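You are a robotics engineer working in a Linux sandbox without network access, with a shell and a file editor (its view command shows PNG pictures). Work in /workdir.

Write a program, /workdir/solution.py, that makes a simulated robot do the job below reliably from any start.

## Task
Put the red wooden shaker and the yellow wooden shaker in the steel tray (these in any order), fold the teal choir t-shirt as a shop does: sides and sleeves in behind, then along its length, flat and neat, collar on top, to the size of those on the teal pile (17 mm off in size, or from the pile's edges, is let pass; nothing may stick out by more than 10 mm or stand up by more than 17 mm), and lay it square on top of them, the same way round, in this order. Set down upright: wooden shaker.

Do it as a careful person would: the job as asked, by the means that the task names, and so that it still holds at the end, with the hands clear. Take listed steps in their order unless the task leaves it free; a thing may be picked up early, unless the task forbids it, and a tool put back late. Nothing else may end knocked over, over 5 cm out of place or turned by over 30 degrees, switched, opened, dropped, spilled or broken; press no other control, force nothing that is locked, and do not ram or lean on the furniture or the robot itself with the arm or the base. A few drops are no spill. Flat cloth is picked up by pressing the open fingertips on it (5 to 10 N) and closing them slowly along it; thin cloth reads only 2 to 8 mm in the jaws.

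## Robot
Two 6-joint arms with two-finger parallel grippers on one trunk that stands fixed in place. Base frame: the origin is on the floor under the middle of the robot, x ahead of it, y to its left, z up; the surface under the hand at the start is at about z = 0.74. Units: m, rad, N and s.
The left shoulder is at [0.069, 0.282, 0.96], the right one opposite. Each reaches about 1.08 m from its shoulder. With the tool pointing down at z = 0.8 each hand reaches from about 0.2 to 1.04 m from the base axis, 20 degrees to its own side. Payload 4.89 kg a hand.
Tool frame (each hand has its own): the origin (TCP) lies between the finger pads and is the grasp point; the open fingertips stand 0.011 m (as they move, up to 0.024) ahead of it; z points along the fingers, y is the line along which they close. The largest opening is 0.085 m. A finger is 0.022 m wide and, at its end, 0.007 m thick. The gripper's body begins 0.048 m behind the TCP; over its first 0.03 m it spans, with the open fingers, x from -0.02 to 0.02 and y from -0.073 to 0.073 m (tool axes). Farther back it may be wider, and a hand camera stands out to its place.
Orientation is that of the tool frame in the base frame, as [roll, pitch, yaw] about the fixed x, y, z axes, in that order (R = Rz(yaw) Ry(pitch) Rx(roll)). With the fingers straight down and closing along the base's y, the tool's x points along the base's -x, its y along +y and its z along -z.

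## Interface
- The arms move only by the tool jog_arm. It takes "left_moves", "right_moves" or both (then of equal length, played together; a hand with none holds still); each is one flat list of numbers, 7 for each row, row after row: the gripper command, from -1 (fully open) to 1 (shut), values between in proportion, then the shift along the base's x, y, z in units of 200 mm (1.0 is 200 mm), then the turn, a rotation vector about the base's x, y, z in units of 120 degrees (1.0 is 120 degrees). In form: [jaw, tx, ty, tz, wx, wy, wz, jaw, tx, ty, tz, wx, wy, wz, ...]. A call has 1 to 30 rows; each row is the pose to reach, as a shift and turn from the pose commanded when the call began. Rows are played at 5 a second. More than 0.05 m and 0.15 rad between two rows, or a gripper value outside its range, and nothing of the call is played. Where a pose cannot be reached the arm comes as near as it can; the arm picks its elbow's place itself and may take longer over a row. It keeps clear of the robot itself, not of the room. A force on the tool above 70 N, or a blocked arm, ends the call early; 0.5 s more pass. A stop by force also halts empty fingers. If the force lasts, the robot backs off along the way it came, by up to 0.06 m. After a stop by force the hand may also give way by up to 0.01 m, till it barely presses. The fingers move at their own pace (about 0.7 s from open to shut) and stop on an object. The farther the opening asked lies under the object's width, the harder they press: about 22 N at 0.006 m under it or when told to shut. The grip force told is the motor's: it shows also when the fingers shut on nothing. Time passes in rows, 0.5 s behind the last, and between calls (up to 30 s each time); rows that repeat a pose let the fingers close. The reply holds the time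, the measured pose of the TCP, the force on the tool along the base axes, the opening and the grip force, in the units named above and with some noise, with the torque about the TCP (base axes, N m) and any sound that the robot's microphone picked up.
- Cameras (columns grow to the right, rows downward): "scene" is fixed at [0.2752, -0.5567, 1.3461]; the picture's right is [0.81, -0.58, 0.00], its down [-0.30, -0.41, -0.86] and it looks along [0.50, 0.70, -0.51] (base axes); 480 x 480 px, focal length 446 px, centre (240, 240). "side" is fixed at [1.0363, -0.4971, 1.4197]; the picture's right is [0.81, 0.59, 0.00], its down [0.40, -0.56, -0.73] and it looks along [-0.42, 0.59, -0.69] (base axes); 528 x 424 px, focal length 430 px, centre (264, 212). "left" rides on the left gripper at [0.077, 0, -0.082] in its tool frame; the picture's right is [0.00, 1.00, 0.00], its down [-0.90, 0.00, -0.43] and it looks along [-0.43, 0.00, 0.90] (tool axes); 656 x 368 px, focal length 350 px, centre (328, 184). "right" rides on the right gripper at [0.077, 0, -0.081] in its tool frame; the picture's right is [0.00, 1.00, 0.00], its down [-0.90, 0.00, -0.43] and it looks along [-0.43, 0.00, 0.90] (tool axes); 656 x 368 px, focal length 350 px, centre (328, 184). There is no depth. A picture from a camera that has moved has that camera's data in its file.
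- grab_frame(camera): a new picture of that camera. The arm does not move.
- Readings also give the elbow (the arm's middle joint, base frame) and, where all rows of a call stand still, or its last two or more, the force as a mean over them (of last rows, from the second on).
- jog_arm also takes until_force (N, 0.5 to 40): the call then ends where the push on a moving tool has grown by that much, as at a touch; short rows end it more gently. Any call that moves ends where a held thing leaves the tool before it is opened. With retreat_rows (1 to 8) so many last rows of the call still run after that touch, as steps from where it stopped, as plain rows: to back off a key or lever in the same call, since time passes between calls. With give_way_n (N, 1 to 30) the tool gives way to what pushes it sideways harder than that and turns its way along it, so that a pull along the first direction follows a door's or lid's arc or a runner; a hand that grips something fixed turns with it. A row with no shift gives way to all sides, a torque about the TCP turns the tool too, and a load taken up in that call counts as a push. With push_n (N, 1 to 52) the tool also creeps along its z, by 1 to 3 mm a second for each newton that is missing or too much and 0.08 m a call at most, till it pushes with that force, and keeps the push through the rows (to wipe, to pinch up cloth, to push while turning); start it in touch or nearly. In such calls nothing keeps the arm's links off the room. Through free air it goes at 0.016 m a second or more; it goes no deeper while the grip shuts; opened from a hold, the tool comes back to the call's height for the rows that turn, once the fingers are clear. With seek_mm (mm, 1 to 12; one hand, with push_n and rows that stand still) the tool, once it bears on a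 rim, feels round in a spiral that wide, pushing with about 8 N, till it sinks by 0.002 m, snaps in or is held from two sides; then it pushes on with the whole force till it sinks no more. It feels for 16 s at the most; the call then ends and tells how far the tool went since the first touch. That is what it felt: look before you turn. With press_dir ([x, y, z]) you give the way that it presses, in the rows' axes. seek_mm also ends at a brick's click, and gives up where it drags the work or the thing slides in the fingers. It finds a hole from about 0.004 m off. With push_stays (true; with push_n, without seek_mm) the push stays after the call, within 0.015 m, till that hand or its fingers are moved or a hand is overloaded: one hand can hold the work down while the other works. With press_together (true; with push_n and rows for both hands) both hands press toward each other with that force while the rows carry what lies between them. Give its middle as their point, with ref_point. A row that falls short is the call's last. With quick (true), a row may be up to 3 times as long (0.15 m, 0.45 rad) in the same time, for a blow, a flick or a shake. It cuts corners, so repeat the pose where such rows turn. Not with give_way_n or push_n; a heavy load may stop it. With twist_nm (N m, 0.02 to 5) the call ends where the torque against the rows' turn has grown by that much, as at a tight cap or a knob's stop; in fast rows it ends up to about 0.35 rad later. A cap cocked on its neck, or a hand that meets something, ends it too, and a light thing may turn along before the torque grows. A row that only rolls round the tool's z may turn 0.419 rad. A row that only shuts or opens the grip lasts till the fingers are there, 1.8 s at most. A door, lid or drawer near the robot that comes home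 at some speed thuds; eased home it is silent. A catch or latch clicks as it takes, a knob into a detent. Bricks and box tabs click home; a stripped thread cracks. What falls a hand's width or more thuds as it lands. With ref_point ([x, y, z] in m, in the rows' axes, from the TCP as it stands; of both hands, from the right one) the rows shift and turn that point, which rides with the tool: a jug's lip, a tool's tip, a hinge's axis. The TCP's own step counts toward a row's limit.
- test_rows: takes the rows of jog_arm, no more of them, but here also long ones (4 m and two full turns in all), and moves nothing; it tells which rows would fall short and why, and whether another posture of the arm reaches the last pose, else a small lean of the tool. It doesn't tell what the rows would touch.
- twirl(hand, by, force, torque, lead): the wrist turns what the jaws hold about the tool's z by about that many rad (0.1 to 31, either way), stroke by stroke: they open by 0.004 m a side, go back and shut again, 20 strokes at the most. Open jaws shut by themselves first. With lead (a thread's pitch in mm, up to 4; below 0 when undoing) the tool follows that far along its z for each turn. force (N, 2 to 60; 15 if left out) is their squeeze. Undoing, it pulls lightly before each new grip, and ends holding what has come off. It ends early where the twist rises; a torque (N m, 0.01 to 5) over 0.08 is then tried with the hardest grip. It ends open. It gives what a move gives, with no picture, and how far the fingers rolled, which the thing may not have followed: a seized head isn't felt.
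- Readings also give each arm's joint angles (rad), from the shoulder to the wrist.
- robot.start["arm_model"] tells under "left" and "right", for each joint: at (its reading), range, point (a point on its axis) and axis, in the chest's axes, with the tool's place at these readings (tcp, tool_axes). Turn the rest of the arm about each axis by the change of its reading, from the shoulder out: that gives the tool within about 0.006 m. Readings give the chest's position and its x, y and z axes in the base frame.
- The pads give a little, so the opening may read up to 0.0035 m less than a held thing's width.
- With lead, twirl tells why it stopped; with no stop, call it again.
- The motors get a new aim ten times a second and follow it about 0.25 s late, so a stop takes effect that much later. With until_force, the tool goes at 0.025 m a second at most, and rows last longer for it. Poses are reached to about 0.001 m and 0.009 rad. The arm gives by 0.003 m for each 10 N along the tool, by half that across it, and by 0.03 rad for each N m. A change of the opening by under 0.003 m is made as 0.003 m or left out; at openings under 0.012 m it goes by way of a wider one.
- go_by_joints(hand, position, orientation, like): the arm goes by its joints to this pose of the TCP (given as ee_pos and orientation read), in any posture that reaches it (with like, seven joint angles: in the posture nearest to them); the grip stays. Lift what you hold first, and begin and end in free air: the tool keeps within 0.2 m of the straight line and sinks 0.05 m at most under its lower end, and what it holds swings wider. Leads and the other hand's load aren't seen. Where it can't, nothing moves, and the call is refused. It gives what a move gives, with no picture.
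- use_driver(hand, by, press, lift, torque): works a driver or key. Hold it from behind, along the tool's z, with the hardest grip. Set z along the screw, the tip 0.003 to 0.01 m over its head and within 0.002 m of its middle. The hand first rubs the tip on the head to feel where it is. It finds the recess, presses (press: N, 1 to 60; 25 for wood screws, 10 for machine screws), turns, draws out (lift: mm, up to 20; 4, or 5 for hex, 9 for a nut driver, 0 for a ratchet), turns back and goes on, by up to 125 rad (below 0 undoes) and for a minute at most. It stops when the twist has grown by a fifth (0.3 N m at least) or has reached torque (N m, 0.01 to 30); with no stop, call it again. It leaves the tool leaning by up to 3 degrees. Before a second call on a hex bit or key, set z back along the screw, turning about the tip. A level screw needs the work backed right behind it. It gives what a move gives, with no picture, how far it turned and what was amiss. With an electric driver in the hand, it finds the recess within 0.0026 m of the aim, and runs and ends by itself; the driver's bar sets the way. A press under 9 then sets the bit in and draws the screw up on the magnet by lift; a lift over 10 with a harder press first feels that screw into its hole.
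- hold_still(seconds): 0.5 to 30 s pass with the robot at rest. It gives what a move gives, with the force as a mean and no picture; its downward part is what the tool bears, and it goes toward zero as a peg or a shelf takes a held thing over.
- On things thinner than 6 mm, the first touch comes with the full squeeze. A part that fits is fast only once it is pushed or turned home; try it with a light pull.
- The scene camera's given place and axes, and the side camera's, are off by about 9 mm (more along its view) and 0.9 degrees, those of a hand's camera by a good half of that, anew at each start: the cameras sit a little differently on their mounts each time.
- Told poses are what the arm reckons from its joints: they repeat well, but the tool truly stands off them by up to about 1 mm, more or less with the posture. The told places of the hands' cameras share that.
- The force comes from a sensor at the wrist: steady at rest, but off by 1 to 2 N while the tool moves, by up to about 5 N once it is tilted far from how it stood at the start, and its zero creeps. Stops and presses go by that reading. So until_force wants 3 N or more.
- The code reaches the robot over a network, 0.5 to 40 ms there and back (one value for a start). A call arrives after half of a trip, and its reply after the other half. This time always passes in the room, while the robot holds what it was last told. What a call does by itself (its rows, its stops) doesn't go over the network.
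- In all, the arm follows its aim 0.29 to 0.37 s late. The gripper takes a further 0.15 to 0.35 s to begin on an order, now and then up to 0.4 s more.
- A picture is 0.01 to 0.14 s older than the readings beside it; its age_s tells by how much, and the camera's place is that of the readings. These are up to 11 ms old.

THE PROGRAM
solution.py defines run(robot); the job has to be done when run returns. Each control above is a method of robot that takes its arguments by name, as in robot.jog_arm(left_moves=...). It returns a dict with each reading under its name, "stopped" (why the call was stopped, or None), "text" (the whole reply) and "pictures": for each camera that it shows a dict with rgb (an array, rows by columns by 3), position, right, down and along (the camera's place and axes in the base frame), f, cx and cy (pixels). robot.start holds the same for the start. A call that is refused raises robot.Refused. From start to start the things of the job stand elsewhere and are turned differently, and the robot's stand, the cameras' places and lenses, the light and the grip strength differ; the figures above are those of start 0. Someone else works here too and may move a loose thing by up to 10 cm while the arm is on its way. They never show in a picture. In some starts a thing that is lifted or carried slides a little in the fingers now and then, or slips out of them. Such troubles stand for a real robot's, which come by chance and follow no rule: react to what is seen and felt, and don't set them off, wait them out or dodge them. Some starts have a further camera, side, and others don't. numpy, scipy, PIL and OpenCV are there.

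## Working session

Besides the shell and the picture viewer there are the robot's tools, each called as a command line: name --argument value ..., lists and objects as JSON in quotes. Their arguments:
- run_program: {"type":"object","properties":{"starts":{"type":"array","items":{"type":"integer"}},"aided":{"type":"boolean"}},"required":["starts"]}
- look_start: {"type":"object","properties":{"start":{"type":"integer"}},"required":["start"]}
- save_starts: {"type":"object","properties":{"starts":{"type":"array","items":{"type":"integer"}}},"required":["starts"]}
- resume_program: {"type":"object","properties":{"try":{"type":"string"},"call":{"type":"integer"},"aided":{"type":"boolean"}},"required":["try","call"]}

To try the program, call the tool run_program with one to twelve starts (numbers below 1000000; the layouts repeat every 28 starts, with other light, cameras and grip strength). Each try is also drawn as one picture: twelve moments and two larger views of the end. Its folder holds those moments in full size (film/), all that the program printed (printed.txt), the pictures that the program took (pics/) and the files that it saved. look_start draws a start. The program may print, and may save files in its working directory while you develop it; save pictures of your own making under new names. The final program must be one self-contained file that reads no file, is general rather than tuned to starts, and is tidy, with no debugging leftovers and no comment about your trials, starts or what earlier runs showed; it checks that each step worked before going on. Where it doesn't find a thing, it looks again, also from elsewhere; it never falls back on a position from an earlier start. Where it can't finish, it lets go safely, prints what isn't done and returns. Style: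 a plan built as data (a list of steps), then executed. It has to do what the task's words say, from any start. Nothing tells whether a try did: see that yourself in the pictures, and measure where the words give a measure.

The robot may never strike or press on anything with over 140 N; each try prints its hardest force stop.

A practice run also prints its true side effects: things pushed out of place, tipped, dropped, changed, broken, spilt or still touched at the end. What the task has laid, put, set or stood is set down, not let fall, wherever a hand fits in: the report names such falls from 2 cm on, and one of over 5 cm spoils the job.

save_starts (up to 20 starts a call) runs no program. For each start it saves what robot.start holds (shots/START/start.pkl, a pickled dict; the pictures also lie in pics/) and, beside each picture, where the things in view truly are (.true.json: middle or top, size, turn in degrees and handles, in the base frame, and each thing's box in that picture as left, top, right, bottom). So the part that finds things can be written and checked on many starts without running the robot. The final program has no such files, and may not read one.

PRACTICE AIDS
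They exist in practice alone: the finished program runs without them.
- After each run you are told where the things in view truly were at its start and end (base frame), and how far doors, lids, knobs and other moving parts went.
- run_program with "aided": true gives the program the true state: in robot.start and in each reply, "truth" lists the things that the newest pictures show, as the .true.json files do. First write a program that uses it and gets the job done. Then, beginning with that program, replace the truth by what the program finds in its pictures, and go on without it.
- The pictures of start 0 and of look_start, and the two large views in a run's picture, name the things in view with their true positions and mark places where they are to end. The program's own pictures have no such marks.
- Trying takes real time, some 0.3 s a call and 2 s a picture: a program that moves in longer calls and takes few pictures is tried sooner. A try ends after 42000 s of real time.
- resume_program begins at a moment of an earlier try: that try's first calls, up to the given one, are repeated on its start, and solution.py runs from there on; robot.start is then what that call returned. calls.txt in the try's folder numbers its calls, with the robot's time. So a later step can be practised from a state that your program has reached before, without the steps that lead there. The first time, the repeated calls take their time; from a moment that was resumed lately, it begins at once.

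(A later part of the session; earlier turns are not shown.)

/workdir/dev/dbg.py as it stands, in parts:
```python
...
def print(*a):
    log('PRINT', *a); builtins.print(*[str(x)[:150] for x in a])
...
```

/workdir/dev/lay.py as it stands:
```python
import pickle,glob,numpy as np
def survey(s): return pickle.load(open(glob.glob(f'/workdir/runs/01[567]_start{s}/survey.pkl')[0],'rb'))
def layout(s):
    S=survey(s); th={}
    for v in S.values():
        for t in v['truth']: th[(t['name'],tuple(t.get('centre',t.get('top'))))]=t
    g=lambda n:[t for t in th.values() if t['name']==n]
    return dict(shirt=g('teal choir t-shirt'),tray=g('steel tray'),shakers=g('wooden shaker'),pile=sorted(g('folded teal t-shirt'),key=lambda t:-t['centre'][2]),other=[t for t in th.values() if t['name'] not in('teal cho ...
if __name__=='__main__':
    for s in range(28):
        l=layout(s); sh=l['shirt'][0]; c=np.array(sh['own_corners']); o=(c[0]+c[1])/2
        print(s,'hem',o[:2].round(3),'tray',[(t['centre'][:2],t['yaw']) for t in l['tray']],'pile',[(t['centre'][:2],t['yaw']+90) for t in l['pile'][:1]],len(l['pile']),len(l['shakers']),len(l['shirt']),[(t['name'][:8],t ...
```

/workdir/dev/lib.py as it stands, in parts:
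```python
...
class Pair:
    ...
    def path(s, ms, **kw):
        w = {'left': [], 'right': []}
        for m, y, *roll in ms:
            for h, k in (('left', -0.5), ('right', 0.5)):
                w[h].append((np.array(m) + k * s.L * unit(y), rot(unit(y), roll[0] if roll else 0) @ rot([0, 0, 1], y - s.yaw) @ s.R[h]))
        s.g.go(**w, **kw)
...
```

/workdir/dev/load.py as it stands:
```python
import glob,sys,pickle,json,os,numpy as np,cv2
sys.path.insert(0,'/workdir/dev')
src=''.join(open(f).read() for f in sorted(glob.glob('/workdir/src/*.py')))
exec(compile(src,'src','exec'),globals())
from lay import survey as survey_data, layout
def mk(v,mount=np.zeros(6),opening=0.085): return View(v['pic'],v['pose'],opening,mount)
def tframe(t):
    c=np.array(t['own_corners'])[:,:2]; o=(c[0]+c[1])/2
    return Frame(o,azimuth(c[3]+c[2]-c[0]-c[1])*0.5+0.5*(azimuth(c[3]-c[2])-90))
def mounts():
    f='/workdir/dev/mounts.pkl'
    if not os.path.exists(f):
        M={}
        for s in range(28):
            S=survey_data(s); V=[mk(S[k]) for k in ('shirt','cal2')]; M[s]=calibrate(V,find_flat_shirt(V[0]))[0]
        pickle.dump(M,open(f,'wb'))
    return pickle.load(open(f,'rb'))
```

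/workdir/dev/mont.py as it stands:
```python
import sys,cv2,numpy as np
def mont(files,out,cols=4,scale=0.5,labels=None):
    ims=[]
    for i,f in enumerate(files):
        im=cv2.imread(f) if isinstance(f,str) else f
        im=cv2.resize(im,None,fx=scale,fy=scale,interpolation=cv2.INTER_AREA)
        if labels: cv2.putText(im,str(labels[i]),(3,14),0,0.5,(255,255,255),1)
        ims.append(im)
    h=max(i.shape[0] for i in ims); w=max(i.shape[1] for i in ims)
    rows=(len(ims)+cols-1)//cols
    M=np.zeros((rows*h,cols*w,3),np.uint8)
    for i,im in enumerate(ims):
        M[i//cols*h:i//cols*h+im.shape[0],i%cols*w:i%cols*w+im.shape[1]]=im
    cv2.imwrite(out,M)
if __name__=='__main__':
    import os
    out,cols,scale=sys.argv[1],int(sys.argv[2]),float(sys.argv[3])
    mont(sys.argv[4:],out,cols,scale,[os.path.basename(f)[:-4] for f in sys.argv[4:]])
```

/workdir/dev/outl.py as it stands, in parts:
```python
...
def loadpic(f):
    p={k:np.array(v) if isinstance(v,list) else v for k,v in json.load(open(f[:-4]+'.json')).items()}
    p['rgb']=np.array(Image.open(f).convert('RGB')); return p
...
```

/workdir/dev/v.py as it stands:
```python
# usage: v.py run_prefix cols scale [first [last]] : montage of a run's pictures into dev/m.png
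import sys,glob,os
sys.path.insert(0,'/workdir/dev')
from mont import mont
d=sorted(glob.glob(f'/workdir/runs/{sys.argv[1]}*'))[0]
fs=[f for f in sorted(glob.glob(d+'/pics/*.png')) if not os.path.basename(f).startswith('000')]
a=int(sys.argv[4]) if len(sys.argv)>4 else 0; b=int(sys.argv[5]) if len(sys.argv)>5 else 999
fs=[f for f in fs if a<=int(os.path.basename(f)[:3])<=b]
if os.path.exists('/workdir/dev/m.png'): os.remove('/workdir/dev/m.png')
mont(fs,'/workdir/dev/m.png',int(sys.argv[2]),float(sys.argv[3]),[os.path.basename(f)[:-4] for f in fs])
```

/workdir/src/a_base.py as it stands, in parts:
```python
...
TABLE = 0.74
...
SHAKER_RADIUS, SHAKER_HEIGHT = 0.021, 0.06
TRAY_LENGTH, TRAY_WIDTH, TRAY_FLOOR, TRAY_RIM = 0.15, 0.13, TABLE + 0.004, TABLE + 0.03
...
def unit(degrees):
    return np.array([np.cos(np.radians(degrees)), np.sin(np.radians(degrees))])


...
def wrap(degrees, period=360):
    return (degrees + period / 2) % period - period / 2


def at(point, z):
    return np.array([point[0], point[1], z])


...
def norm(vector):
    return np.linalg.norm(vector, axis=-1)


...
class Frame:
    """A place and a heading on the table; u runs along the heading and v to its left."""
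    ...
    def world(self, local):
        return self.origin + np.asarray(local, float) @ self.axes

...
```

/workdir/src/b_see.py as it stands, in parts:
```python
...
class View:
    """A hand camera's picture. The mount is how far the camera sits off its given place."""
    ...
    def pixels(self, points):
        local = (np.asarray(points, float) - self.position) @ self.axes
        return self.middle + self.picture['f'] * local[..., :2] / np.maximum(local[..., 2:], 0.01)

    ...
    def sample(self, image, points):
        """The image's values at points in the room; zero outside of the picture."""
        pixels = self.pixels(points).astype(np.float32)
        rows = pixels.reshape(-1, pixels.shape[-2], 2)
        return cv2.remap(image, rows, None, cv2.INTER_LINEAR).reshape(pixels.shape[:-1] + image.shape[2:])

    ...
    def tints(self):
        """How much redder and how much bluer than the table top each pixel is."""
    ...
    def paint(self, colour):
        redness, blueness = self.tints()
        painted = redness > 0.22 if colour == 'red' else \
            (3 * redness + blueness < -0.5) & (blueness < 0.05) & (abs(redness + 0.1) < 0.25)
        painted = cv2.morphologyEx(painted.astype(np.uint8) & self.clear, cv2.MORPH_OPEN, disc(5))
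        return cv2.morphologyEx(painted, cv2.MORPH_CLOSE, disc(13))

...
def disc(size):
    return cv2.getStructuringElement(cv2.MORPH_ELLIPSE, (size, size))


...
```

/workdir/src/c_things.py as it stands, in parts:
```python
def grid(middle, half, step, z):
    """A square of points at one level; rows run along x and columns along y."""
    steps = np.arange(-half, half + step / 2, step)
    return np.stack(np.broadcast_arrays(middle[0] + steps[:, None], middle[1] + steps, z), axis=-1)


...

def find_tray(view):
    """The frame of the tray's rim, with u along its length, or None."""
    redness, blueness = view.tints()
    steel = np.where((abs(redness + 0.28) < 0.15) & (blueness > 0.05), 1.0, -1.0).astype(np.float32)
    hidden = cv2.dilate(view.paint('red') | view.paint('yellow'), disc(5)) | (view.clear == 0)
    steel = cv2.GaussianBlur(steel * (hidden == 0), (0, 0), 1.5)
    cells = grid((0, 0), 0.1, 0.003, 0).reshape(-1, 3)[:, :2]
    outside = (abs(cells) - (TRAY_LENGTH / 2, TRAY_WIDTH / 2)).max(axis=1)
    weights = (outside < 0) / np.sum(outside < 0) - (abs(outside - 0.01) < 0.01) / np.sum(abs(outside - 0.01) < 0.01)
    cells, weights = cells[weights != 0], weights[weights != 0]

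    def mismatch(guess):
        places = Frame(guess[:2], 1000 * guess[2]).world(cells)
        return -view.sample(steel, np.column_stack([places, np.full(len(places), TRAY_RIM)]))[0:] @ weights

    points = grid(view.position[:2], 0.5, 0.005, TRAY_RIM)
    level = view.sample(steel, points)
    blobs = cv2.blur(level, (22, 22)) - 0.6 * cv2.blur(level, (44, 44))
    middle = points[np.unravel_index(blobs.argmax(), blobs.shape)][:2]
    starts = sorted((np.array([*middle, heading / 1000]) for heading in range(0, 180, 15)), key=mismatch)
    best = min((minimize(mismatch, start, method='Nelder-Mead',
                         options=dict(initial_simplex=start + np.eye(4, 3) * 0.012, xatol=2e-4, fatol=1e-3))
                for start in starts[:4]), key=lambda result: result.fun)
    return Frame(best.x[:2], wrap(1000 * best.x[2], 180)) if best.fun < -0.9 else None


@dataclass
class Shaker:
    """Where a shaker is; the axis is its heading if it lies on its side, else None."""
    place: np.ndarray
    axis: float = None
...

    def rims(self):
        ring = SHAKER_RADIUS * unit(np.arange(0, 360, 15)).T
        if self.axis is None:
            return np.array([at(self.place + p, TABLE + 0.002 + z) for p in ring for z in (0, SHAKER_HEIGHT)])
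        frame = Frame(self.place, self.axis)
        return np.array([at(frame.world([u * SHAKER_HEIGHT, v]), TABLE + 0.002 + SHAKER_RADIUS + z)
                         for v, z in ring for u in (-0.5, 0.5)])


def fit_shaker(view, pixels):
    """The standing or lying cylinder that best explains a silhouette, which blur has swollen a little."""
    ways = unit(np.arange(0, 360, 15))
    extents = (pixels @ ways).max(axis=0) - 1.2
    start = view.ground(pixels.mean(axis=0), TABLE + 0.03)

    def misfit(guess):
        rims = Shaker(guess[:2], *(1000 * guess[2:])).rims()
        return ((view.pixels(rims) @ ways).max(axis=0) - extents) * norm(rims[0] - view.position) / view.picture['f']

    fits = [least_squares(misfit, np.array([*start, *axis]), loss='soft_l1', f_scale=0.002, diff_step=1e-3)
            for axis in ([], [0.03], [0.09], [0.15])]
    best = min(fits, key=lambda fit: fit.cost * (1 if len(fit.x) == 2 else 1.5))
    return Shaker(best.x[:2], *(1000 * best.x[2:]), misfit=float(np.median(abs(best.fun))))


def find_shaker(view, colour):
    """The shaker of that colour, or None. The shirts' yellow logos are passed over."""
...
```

View /workdir/runs/020_start2/film.png

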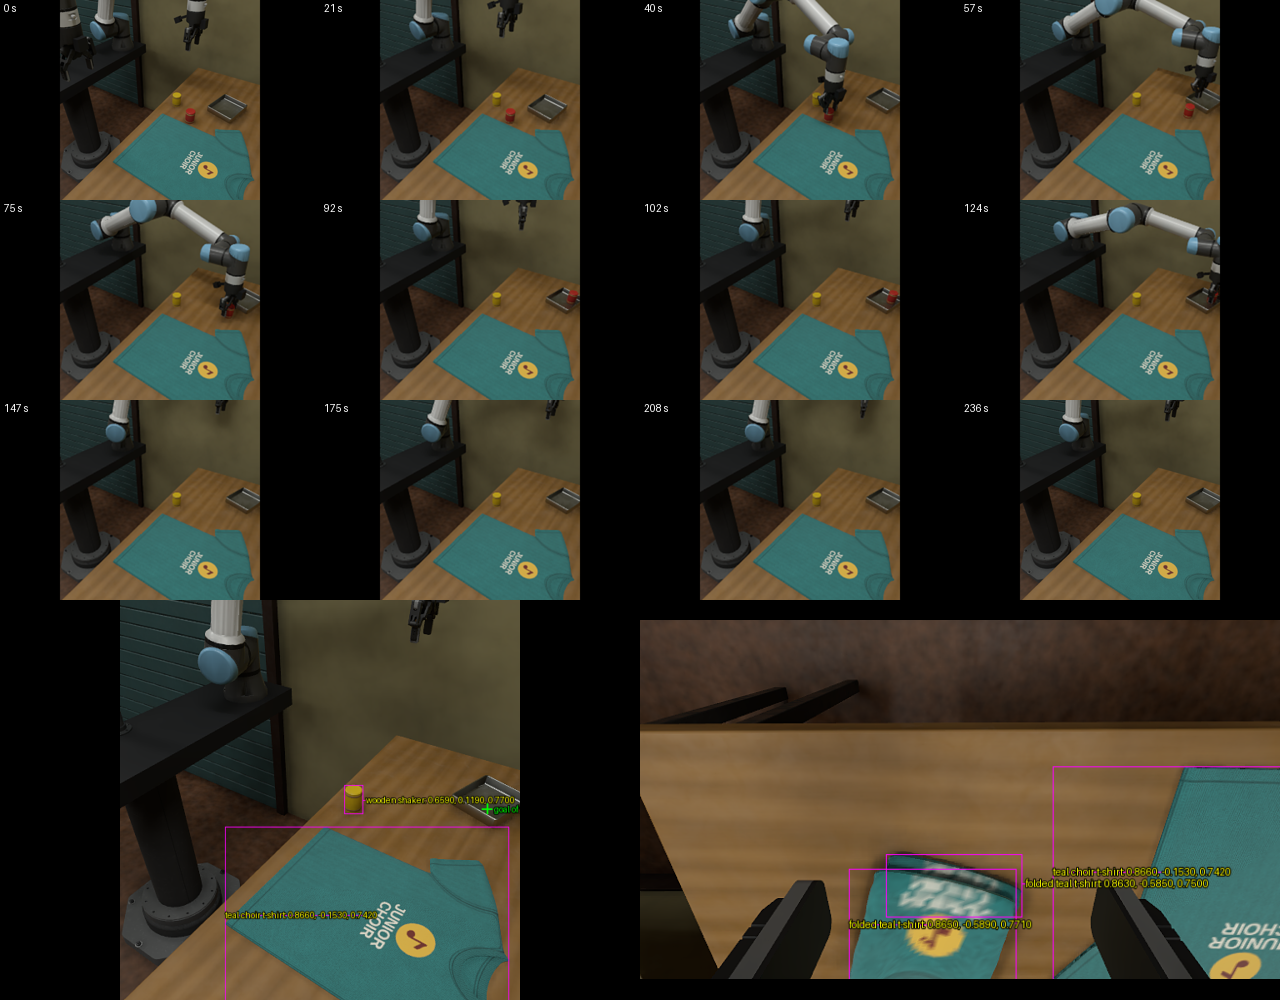

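```bash
cd /workdir; sed -e 's/array//; s/np.float64//; s/Shaker(place=//; s/stopped in row/SR/' runs/020_start2/log.txt | cut -c1-150 | sed -n 63,135p; python dev/v.py 020_start2 4 0.6 38 90
```

```text
[40] LOOK left count_shakers_in_tray/search
     T wooden shake [0.904, 0.173, 0.77] -161.0 0
      find_tray [] -> Frame(origin=([0.937 , 0.3199]), heading=(70.78666602625455))
      find_shaker ['red'] -> ([0.9052, 0.1736]), axis=None, misfit=0.004683966437616654)
      find_shaker ['yellow'] -> ([0.6591, 0.1184]), axis=None, misfit=0.0042949330650674895)
[41] move_shaker/take_shaker t=69.7 real=127 l: [0.901 0.174 0.834] y=-16 l=4 w=0.0853 F=[0.0, -0.1, 0.7] 
[42] LOOK left move_shaker/take_shaker
      find_shaker ['red'] -> ([0.903, 0.172]), axis=None, misfit=0.0030840929327297763)
[43] move_shaker/take_shaker t=71.3 real=130 l: [0.905 0.172 0.824] y=-16 l=4 w=0.0764 F=[-0.1, -0.6, 1.1] 
[44] move_shaker/take_shaker t=74.8 real=136 l: [0.905 0.172 0.754] y=-16 l=4 w=0.0764 F=[0.3, -1.2, 0.7] 
[45] move_shaker/take_shaker t=77.1 real=140 l: [0.905 0.172 0.754] y=-16 l=4 w=0.0416 F=[0.4, -1.1, 0.9] 
[46] move_shaker/carry t=79.8 real=144 l: [0.97  0.334 0.8  ] y=-19 l=4 w=0.0416 F=[-0.3, -0.4, -0.7] 
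[47] move_shaker/set_down t=82.5 real=149 l: [0.971 0.335 0.758] y=-19 l=4 w=0.0416 F=[-0.1, -0.2, 2.0] SR 2 (left hand): the force on the tool change
[48] move_shaker/release_shaker t=83.8 real=151 l: [0.971 0.335 0.758] y=-19 l=4 w=0.0556 F=[0.0, 0.1, 1.2] 
[49] move_shaker/release_shaker t=85.0 real=153 l: [0.97  0.336 0.838] y=-19 l=4 w=0.0556 F=[0.2, 0.4, 0.0] 
[50] count_shakers_in_tray/search t=87.7 real=157 l: [0.645 0.299 1.054] y=0 l=0 w=0.0853 F=[0.3, -0.5, -0.2] 
[51] LOOK left count_shakers_in_tray/search
     T wooden shake [0.97, 0.335, 0.774] -164.0 0
      find_tray [] -> None
      find_shaker ['red'] -> ([0.9912, 0.3386]), axis=(7.126869897512186), misfit=0.002440560132430269)
      find_shaker ['yellow'] -> ([0.6593, 0.1182]), axis=None, misfit=0.0041848052436242195)
[52] count_shakers_in_tray/search t=89.5 real=161 l: [0.655 0.267 1.055] y=-25 l=0 w=0.0853 F=[-0.4, 0.9, -0.2] 
[53] LOOK left count_shakers_in_tray/search
      find_tray [] -> None
[54] count_shakers_in_tray/search t=91.7 real=165 l: [0.654 0.333 1.053] y=25 l=0 w=0.0853 F=[0.5, -0.1, 0.2] 
[55] LOOK left count_shakers_in_tray/search
      find_tray [] -> None
[56] count_shakers_in_tray/search t=93.3 real=168 l: [0.544 0.3   1.054] y=0 l=0 w=0.0853 F=[0.6, 0.1, 0.1] 
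[57] LOOK left count_shakers_in_tray/search
      find_tray [] -> None
[58] count_shakers_in_tray/search t=95.1 real=171 l: [0.725 0.3   1.054] y=0 l=0 w=0.0853 F=[-0.5, -0.3, -0.6] 
[59] LOOK left count_shakers_in_tray/search
      find_tray [] -> None
[60] count_shakers_in_tray/search t=96.9 real=173 l: [0.644 0.119 1.054] y=0 l=0 w=0.0853 F=[0.4, -0.5, -0.3] 
[61] LOOK left count_shakers_in_tray/search
      find_tray [] -> None
[62] count_shakers_in_tray/search t=99.3 real=177 l: [0.644 0.48  1.055] y=-0 l=0 w=0.0853 F=[0.4, 0.1, -0.2] 
[63] LOOK left count_shakers_in_tray/search
      find_tray [] -> None
PRINT put the shakers in the tray: the tray or a shaker was not found
[64] _run_code/let_go t=100.3 real=179 l: [0.645 0.48  1.054] y=0 l=0 w=0.0853 F=[0.3, -0.5, -0.5] 
[65] _run_code/let_go t=101.2 real=180 l: [0.645 0.48  1.054] y=0 l=0 w=0.0853 F=[0.2, -0.3, -0.5] 
[66] _run_code/let_go t=102.1 real=181 r: [ 0.58 -0.55  0.98] y=-0 l=0 w=0.0853 F=[0.0, 0.5, 0.2] 
[67] _run_code/let_go t=103.0 real=182 r: [ 0.58 -0.55  0.98] y=-0 l=0 w=0.0853 F=[0.0, 0.1, 0.3] 
[68] count_shakers_in_tray/search t=105.3 real=185 l: [0.644 0.3   1.054] y=-0 l=0 w=0.0853 F=[-0.2, 0.8, 0.1] 
[69] LOOK left count_shakers_in_tray/search
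      find_tray [] -> None
      find_shaker ['red'] -> ([0.9911, 0.3385]), axis=(6.277321195680421), misfit=0.002488927928614464)
      find_shaker ['yellow'] -> ([0.659 , 0.1184]), axis=None, misfit=0.004132683149342427)
[70] count_shakers_in_tray/search t=107.2 real=188 l: [0.655 0.268 1.054] y=-25 l=0 w=0.0853 F=[0.7, 0.7, 0.1] 
[71] LOOK left count_shakers_in_tray/search
      find_tray [] -> None
[72] count_shakers_in_tray/search t=110.3 real=193 l: [0.655 0.332 1.055] y=25 l=0 w=0.0853 F=[0.4, -0.4, -0.5] 
[73] LOOK left count_shakers_in_tray/search
      find_tray [] -> None
[74] count_shakers_in_tray/search t=111.9 real=195 l: [0.544 0.299 1.053] y=0 l=0 w=0.0853 F=[-0.1, 0.1, 0.1] 
[75] LOOK left count_shakers_in_tray/search
      find_tray [] -> None
[76] count_shakers_in_tray/search t=113.5 real=197 l: [0.725 0.3   1.055] y=-0 l=0 w=0.0853 F=[-0.1, -0.1, 0.8] 
[77] LOOK left count_shakers_in_tray/search
      find_tray [] -> Frame(origin=([0.7126, 0.5863]), heading=(1.534630632335805))
[78] look_closely/search t=115.7 real=201 l: [0.96  0.339 0.875] y=-0 l=2 w=0.0853 F=[0.1, -0.6, 0.9] 
[79] LOOK left look_closely/search
      find_shaker ['red'] -> ([0.9721, 0.3331]), axis=None, misfit=0.002360713171450789)
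[80] move_shaker/take_shaker t=116.7 real=203 l: [0.972 0.333 0.834] y=-5 l=3 w=0.0853 F=[-0.2, -0.4, 0.1] 
[81] LOOK left move_shaker/take_shaker
      find_shaker ['red'] -> ([0.9717, 0.3331]), axis=None, misfit=0.0026337378200491576)
[82] move_shaker/take_shaker t=118.3 real=205 l: [0.971 0.333 0.824] y=-5 l=3 w=0.0764 F=[0.0, -0.1, 0.6] 
[83] move_shaker/take_shaker t=121.8 real=210 l: [0.972 0.333 0.755] y=-5 l=3 w=0.0764 F=[0.0, -0.5, 1.2] 
[84] move_shaker/take_shaker t=123.9 real=214 l: [0.972 0.333 0.753] y=-5 l=3 w=0.0413 F=[-0.1, 0.3, 0.0] 
[85] move_shaker/carry t=128.2 real=222 l: [0.737 0.612 0.799] y=2 l=0 w=0.0413 F=[-0.2, -0.3, -0.1] 
[86] move_shaker/set_down t=131.0 real=227 l: [0.737 0.612 0.746] y=2 l=0 w=0.0413 F=[-0.5, -0.1, -0.1] 
[87] move_shaker/release_shaker t=132.3 real=229 l: [0.737 0.612 0.746] y=2 l=0 w=0.0559 F=[-0.7, 0.0, 0.7]  heard: thud
```

View /workdir/dev/m.png

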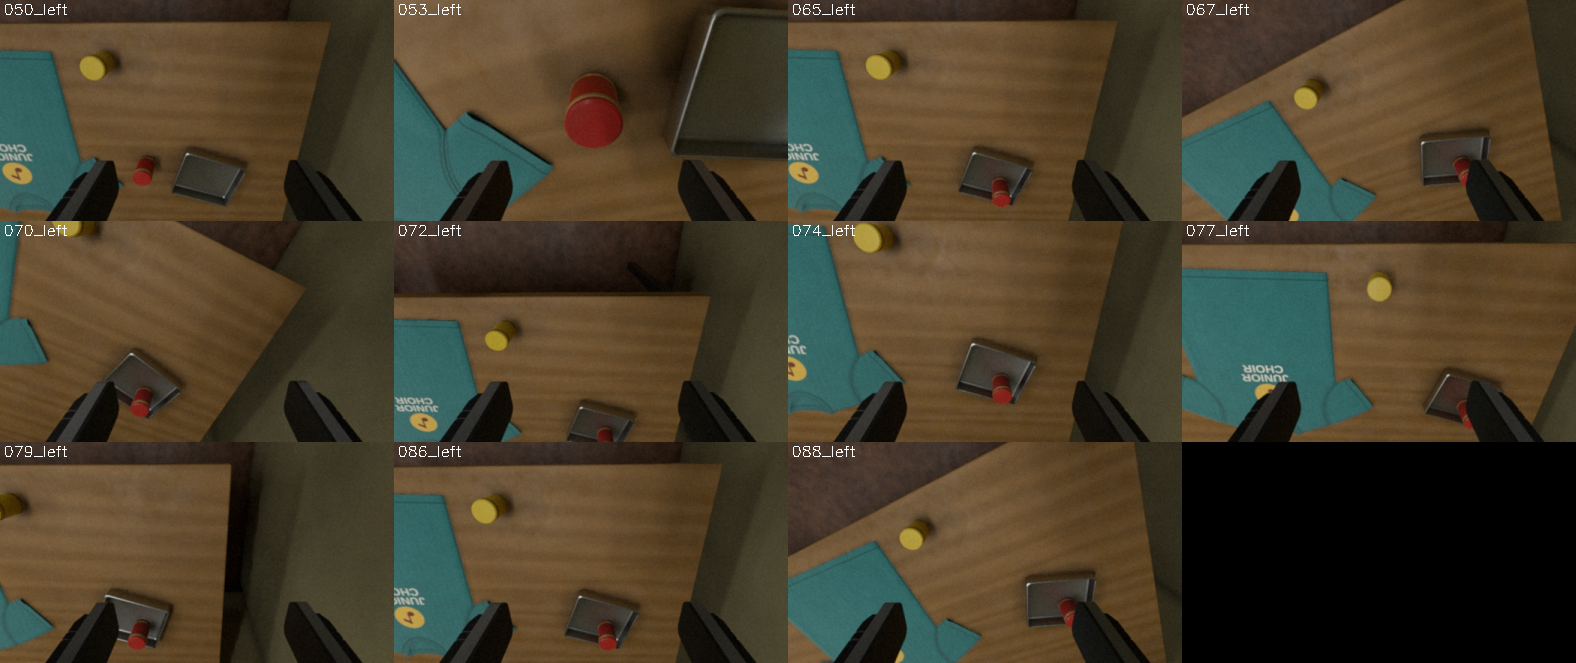

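```bash
cd /workdir; cat >> dev/load.py <<'E'
from outl import loadpic
def views(run, by=''):
    """yields (tag, view, record) of a logged run"""
    for d in sorted(glob.glob(f'/workdir/runs/{run}*')):
        if not os.path.exists(d+'/views.txt'): continue
        fs=[f for f in sorted(glob.glob(d+'/pics/*.png')) if not os.path.basename(f).startswith('000')]
        for f,l in zip(fs,open(d+'/views.txt')):
            r=json.loads(l)
            if by in r['by']:
                r['file']=f
                yield os.path.basename(d)+':'+os.path.basename(f)[:3], View(loadpic(f),[np.array(x) for x in r['pose']],r['w'],np.array(r['mount'])), r
def tr(r,name): return [t for t in r['truth'] if t['name']==name]
E
cat > dev/t7.py <<'E'
from load import *
import itertools
ways=unit(np.arange(0,360,45)); R={}; ims=[]; ST=[]
for tag,v,r in views('020','shaker'):
    if tag.startswith('020_start2:') and int(tag[-3:])>70: continue
    red,blue=v.tints()
    for t in tr(r,'steel tray'):
        F=Frame(np.array(t['centre'][:2]),t['yaw']); c=grid((0,0),0.06,0.004,0).reshape(-1,3)[:,:2]; P=np.column_stack([F.world(c),np.full(len(c),TRAY_RIM)])
        ok=(v.sample(cv2.erode(v.clear,disc(5)),P)>0)&(v.sample(cv2.dilate(v.paint('red')|v.paint('yellow'),disc(5)),P)==0)
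        if ok.mean()>.5: ST.append((tag,*np.percentile(v.sample(red,P)[ok],[10,50,90]),*np.percentile(v.sample(blue,P)[ok],[10,50,90])))
    for col in ('red','yellow'):
        cs,_=cv2.findContours(v.paint(col),cv2.RETR_EXTERNAL,cv2.CHAIN_APPROX_SIMPLE)
        for t in tr(r,'wooden shaker'):
            px=v.pixels(Shaker(np.array(t['centre'][:2])).rims())
            for c in cs:
                if cv2.contourArea(c)>100 and norm(c[:,0].mean(0)-px.mean(0))<15:
                    R.setdefault((col,r['by'][-6:],t['centre'][2]),[]).append((c[:,0]@ways).max(0)-(px@ways).max(0))
                    if len(ims)<16 and hash(tag)%3==0:
                        im=v.picture['rgb'].copy(); m=px.mean(0).astype(int); h=int(np.ptp(px,axis=0).max()*.8)
                        im=cv2.resize(im,None,fx=3,fy=3); cv2.polylines(im,[cv2.convexHull((px*3+1).astype(np.int32))],True,(0,255,0)); cv2.polylines(im,[c*3+1],True,(255,255,255))
                        ims.append(cv2.resize(cv2.getRectSubPix(im,(6*h,6*h),tuple(map(float,m*3))),(200,200)))
for k,x in R.items(): print(k,len(x),np.median(x,0).round(1),np.std(x,0).round(1))
for s in ST[::3]: print(s[0],np.round(s[1:],2))
while len(ims)%8: ims.append(ims[0]*0)
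cv2.imwrite('m.png',np.vstack([np.hstack(ims[i:i+8]) for i in range(0,len(ims),8)])[...,::-1])
E
cd dev; python t7.py
```

```text
('red', 'search', 0.77) 12 [-0.1 -0.1 -1.8 -2.7 -2.6 -1.9 -3.2 -1.3] [0.8 1.  0.6 0.7 2.4 0.8 0.7 0.5]
('yellow', 'search', 0.77) 22 [ 0.1 -0.5 -1.7 -1.5 -1.5 -2.3 -2.  -1.6] [2.  1.3 0.8 1.  1.1 1.4 0.6 1.6]
('red', 'shaker', 0.77) 12 [ 0.7 -3.7 -7.2 -7.1 -4.2 -3.2 -4.   0.2] [3.2 3.  5.1 2.  3.3 2.8 2.6 2.7]
('red', 'search', 0.774) 27 [ 1.2  1.6  0.5 -0.5 -1.3 -5.5 -6.8 -3.8] [5.8 6.7 5.5 2.8 6.2 2.8 1.6 1.5]
('yellow', 'shaker', 0.77) 9 [ 1.6 -2.2 -6.  -6.9 -4.8 -4.  -3.6 -1.6] [2.8 1.8 3.6 4.  2.1 1.9 3.4 3.8]
('yellow', 'search', 0.774) 21 [ 1.2  1.8  0.1 -0.3 -2.7 -5.1 -4.6 -2.8] [7.9 8.7 6.6 2.6 6.1 1.7 2.2 3.1]
020_start0:015 [-0.29 -0.28 -0.27  0.44  0.46  0.48]
020_start1:015 [-0.28 -0.26 -0.24  0.27  0.37  0.43]
020_start1:052 [-0.27 -0.25 -0.14  0.19  0.37  0.43]
020_start14:046 [-0.28 -0.23 -0.08  0.3   0.41  0.46]
020_start19:031 [-0.27 -0.26 -0.16  0.4   0.42  0.44]
020_start2:017 [-0.29 -0.27 -0.25  0.37  0.41  0.45]
020_start2:067 [-0.24 -0.17 -0.05  0.23  0.33  0.38]
020_start25:029 [-0.25 -0.18 -0.08  0.24  0.36  0.4 ]
020_start26:049 [-0.26 -0.23 -0.13  0.28  0.37  0.43]
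020_start6:028 [-0.29 -0.27 -0.24  0.37  0.43  0.47]
020_start6:047 [-0.29 -0.26 -0.21  0.3   0.42  0.46]
```

View /workdir/dev/m.png

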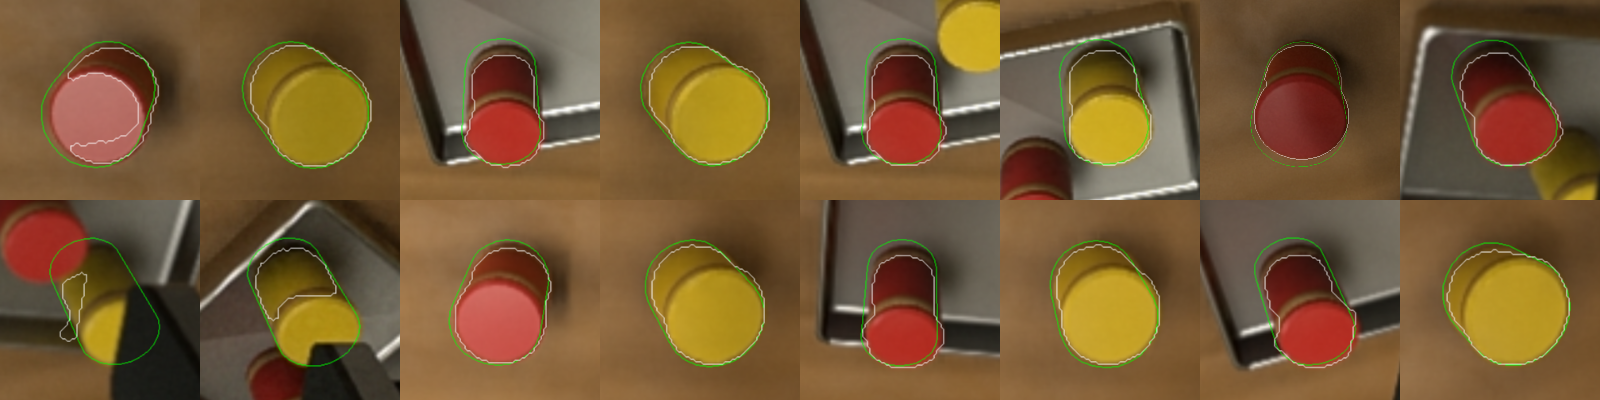

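```bash
cd /workdir; cat > dev/t8.py <<'E'
from load import *
ways=unit(np.arange(0,360,15)); D=[]
for tag,v,r in views('020','shaker'):
    if tag.startswith('020_start1:') and int(tag[-3:])<24: continue
    for col in ('red','yellow'):
        cs,_=cv2.findContours(v.paint(col),cv2.RETR_EXTERNAL,cv2.CHAIN_APPROX_SIMPLE); ok=cv2.erode(v.clear,disc(9))
        for t in tr(r,'wooden shaker'):
            px=v.pixels(Shaker(np.array(t['centre'][:2])).rims())
            for c in cs:
                if cv2.contourArea(c)>100 and norm(c[:,0].mean(0)-px.mean(0))<15 and ok[c[:,0,1],c[:,0,0]].all() and t['tilt']==0:
                    D.append((v,np.array(t['centre']),(c[:,0]@ways).max(0))); v.rgb=None
ring=ways.T
def res(x,sel):
    out=[]
    for v,c,e in D:
        if not sel(c): continue
        P=np.array([at(c[:2]+r*p,0.74+z) for p in ring for z,r in ((x[0],x[1]),(x[2],x[3]))])
        out.append(((v.pixels(P)@ways).max(0)+x[4]-e)*norm(c-v.position)/350)
    return np.concatenate(out)
for sel in (lambda c:c[2]<.772,lambda c:c[2]>.772,lambda c:True):
    f=least_squares(res,[0,.02,.06,.02,0],args=(sel,),loss='soft_l1',f_scale=.001,x_scale=[.001]*4+[1]); print(f.x.round(4),np.median(abs(f.fun)))
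E
cd dev; sed -i 's/; v.rgb=None//' t8.py; python t8.py
```

```text
[ 0.0108  0.0206  0.0586  0.021  -0.1479] 0.0010688118638836003
[0.0151 0.0173 0.0604 0.0203 1.9991] 0.001373487011322176
[0.0151 0.0197 0.0607 0.0194 1.2413] 0.0013593299691599175
```

```bash
cd /workdir; python - <<'E'
s=open('src/c_things.py').read()
a=s.index('def find_tray'); b=s.index('@dataclass\nclass Shaker')
s=s[:a]+'''def find_tray(view):
    """The frame of the tray's rim, with u along its length, or None."""
    redness, blueness = view.tints()
    seen = ((cv2.dilate(view.paint('red') | view.paint('yellow'), disc(5)) == 0) & (view.clear > 0)).astype(np.float32)
    steel = cv2.GaussianBlur(np.where((redness > -0.45) & (blueness > 0.17), seen, -seen), (0, 0), 1.5)
    cells = grid((0, 0), 0.1, 0.003, 0).reshape(-1, 3)[:, :2]
    outside = (abs(cells) - (TRAY_LENGTH / 2, TRAY_WIDTH / 2)).max(axis=1)
    inside, around = cells[outside < 0], cells[abs(outside - 0.01) < 0.01]

    def mean(image, part, guess):
        places = Frame(guess[:2], 1000 * guess[2]).world(part)
        return view.sample(image, np.column_stack([places, np.full(len(places), TRAY_RIM)])).mean()

    def mismatch(guess):
        return mean(steel, around, guess) - mean(steel, inside, guess)

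    points = grid(view.position[:2], 0.5, 0.005, TRAY_RIM)
    level = view.sample(steel, points)
    blobs = cv2.blur(level, (22, 22)) - 0.9 * cv2.blur(level, (44, 44))
    middle = points[np.unravel_index(blobs.argmax(), blobs.shape)][:2]
    starts = sorted((np.array([*middle, heading / 1000]) for heading in range(0, 180, 15)), key=mismatch)
    best = min((minimize(mismatch, start, method='Nelder-Mead',
                         options=dict(initial_simplex=start + np.eye(4, 3) * 0.012, xatol=2e-4, fatol=1e-3))
                for start in starts[:4]), key=lambda result: result.fun).x
    plain = all(mean(seen, part, best) > 0.55 and sign * mean(steel, part, best) > 0.55 * mean(seen, part, best)
                for part, sign in ((inside, 1), (around, -1)))
    return Frame(best[:2], wrap(1000 * best[2], 180)) if plain else None


'''+s[b:]
a=s.index('    def rims'); b=s.index('def fit_shaker')
s=s[:a]+'''    def rims(self):
        """Points round both ends of its painted part."""
        ring = 0.02 * unit(np.arange(0, 360, 15)).T
        if self.axis is None:
            return np.array([at(self.place + point, TABLE + z) for point in ring for z in (0.012, SHAKER_HEIGHT)])
        frame = Frame(self.place, self.axis)
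        return np.array([at(frame.world([u, v]), TABLE + SHAKER_RADIUS + z) for v, z in ring for u in (-0.029, 0.029)])


'''+s[b:]
s=s.replace('''that best explains a silhouette, which blur has swollen a little."""''','''that best explains a silhouette."""''').replace("(pixels @ ways).max(axis=0) - 1.2","(pixels @ ways).max(axis=0)")
open('src/c_things.py','w').write(s)
E
cat > dev/t9.py <<'E'
from load import *
import collections
S=collections.defaultdict(list)
for tag,v,r in views(sys.argv[1],'shaker'):
    try: T=find_tray(v)
    except Trouble as e: print(tag,e); continue
    ts=tr(r,'steel tray'); o=''
    if T and not ts: o+=f' FALSE TRAY {T}'
    elif T: e=norm(T.origin-ts[0]['centre'][:2]); S['tray'].append(e); o+=f' trayerr {e:.3f} {wrap(T.heading-ts[0]["yaw"],180):.0f}' if e>.006 or abs(wrap(T.heading-ts[0]["yaw"],180))>4 else ''
    elif ts and 'count' in r['by']: o+=' notray'
    for c in ('red','yellow'):
        k=find_shaker(v,c)
        if k is None: o+=f' no {c}' if 'count' in r['by'] else ''; continue
        t=min(tr(r,'wooden shaker'),key=lambda t:norm(k.place-t['centre'][:2]),default=None)
        if t is None: o+=f' FALSE {c}'; continue
        e=norm(k.place-t['centre'][:2]); S['sh'].append(e); S['mis'].append(k.misfit)
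        if (k.axis is None)!=(t['tilt']<45 or t['tilt']>135) or e>.006: o+=f' {c} e={e:.3f} axis={k.axis} tilt={t["tilt"]} mis={k.misfit:.4f}'
    if o: print(tag,r['by'][:12],o)
for k,x in S.items(): print(k,len(x),np.percentile(x,[50,90,100]).round(4))
E
cd dev; python t9.py 020 2>&1 | awk '!/020_start2:(09|1|2)/ || /FALSE|trayerr|axis/' | head -70
```

```text
020_start1:017 move_shaker/  yellow e=0.010 axis=None tilt=0 mis=0.0007
020_start1:033 count_shaker  yellow e=0.021 axis=48.22079919011817 tilt=0 mis=0.0037
020_start1:049 count_shaker  yellow e=0.018 axis=120.43195886070504 tilt=0 mis=0.0024
020_start1:052 count_shaker  notray no red no yellow
020_start14:046 count_shaker  red e=0.006 axis=None tilt=0 mis=0.0016
020_start14:048 count_shaker  notray no red no yellow
020_start19:031 count_shaker  no red
020_start19:036 count_shaker  FALSE TRAY Frame(origin=array([0.86992126, 0.27560248]), heading=np.float64(84.29883276476181)) red e=0.008 axis=None tilt=0 mis=0.0007
020_start19:055 count_shaker  no red
020_start2:033 count_shaker  FALSE TRAY Frame(origin=array([0.93587753, 0.31727666]), heading=np.float64(71.21714678092528))
020_start2:067 count_shaker  no red
020_start2:070 count_shaker  no red no yellow
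020_start2:072 count_shaker  FALSE TRAY Frame(origin=array([0.93400355, 0.32039134]), heading=np.float64(69.72468256790518)) no red
020_start2:074 count_shaker  no yellow
020_start2:077 count_shaker  no red
020_start2:079 count_shaker  red e=0.378 axis=6.11655672448742 tilt=0 mis=0.0040 no yellow
020_start2:088 count_shaker  no red
020_start2:100 move_shaker/  trayerr 0.010 90
020_start2:113 count_shaker  FALSE TRAY Frame(origin=array([0.93828654, 0.32293226]), heading=np.float64(70.47309693864867)) no red no yellow
020_start2:116 count_shaker  FALSE TRAY Frame(origin=array([0.94772742, 0.33114622]), heading=np.float64(-18.735519177855252)) no red no yellow
020_start2:118 count_shaker  no red yellow e=0.509 axis=84.83499817121124 tilt=0 mis=0.0025
020_start2:120 count_shaker  no red yellow e=0.590 axis=11.482395863076054 tilt=90 mis=0.0038
020_start2:130 count_shaker  no red yellow e=0.552 axis=None tilt=0 mis=0.0043
020_start2:132 count_shaker  FALSE TRAY Frame(origin=array([0.93787747, 0.32222949]), heading=np.float64(70.36101494242962)) no red
020_start2:135 count_shaker  FALSE TRAY Frame(origin=array([0.9476684 , 0.33115161]), heading=np.float64(-18.931576936119654)) no red no yellow
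020_start2:139 count_shaker  FALSE TRAY Frame(origin=array([0.93634722, 0.32174815]), heading=np.float64(72.46919591695229)) no red yellow e=0.603 axis=None tilt=90 mis=0.0045
020_start2:151 count_shaker  FALSE TRAY Frame(origin=array([0.93840194, 0.32268752]), heading=np.float64(69.82421114651203)) no red no yellow
020_start2:153 count_shaker  FALSE TRAY Frame(origin=array([0.9482401 , 0.33087214]), heading=np.float64(-18.724952420595244)) no red yellow e=0.375 axis=None tilt=90 mis=0.0037
020_start2:158 count_shaker  FALSE TRAY Frame(origin=array([0.93675102, 0.3209426 ]), heading=np.float64(71.97896030652387)) no red yellow e=0.592 axis=15.570782261400202 tilt=90 mis=0.0030
020_start2:170 count_shaker  FALSE TRAY Frame(origin=array([0.93822702, 0.32261619]), heading=np.float64(70.14350891095819)) no red
020_start2:172 count_shaker  FALSE TRAY Frame(origin=array([0.94792975, 0.33069164]), heading=np.float64(-18.54491040893825)) no red yellow e=0.457 axis=31.46502635488052 tilt=90 mis=0.0038
020_start2:176 count_shaker  no red yellow e=0.582 axis=None tilt=90 mis=0.0041
020_start2:186 count_shaker  red e=0.459 axis=None tilt=0 mis=0.0037 no yellow
020_start2:188 count_shaker  FALSE TRAY Frame(origin=array([0.93822182, 0.32318642]), heading=np.float64(70.95517557456526)) no red yellow e=0.551 axis=None tilt=0 mis=0.0044
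020_start2:190 count_shaker  FALSE TRAY Frame(origin=array([0.94817194, 0.33117557]), heading=np.float64(-18.84941362476893)) no red yellow e=0.484 axis=None tilt=90 mis=0.0037
020_start2:211 count_shaker  FALSE TRAY Frame(origin=array([0.93315602, 0.32090553]), heading=np.float64(69.39905461225734)) no red
020_start2:217 count_shaker  FALSE TRAY Frame(origin=array([0.94091856, 0.33419739]), heading=np.float64(-20.118765384323112)) no red no yellow
020_start25:032 count_shaker  notray no red
020_start25:049 count_shaker  red e=0.024 axis=103.81218310841729 tilt=0 mis=0.0019
020_start25:051 count_shaker  notray no red no yellow
020_start26:032 count_shaker  notray no red
020_start26:049 count_shaker  red e=0.007 axis=None tilt=0 mis=0.0015
020_start26:051 count_shaker  notray no red no yellow
020_start26:054 count_shaker  notray no red
020_start26:056 count_shaker  no red
020_start6:045 count_shaker  no yellow
tray 47 [0.0032 0.0055 0.0104]
sh 121 [0.0025 0.0238 0.6034]
mis 121 [0.001  0.0025 0.0045]
```

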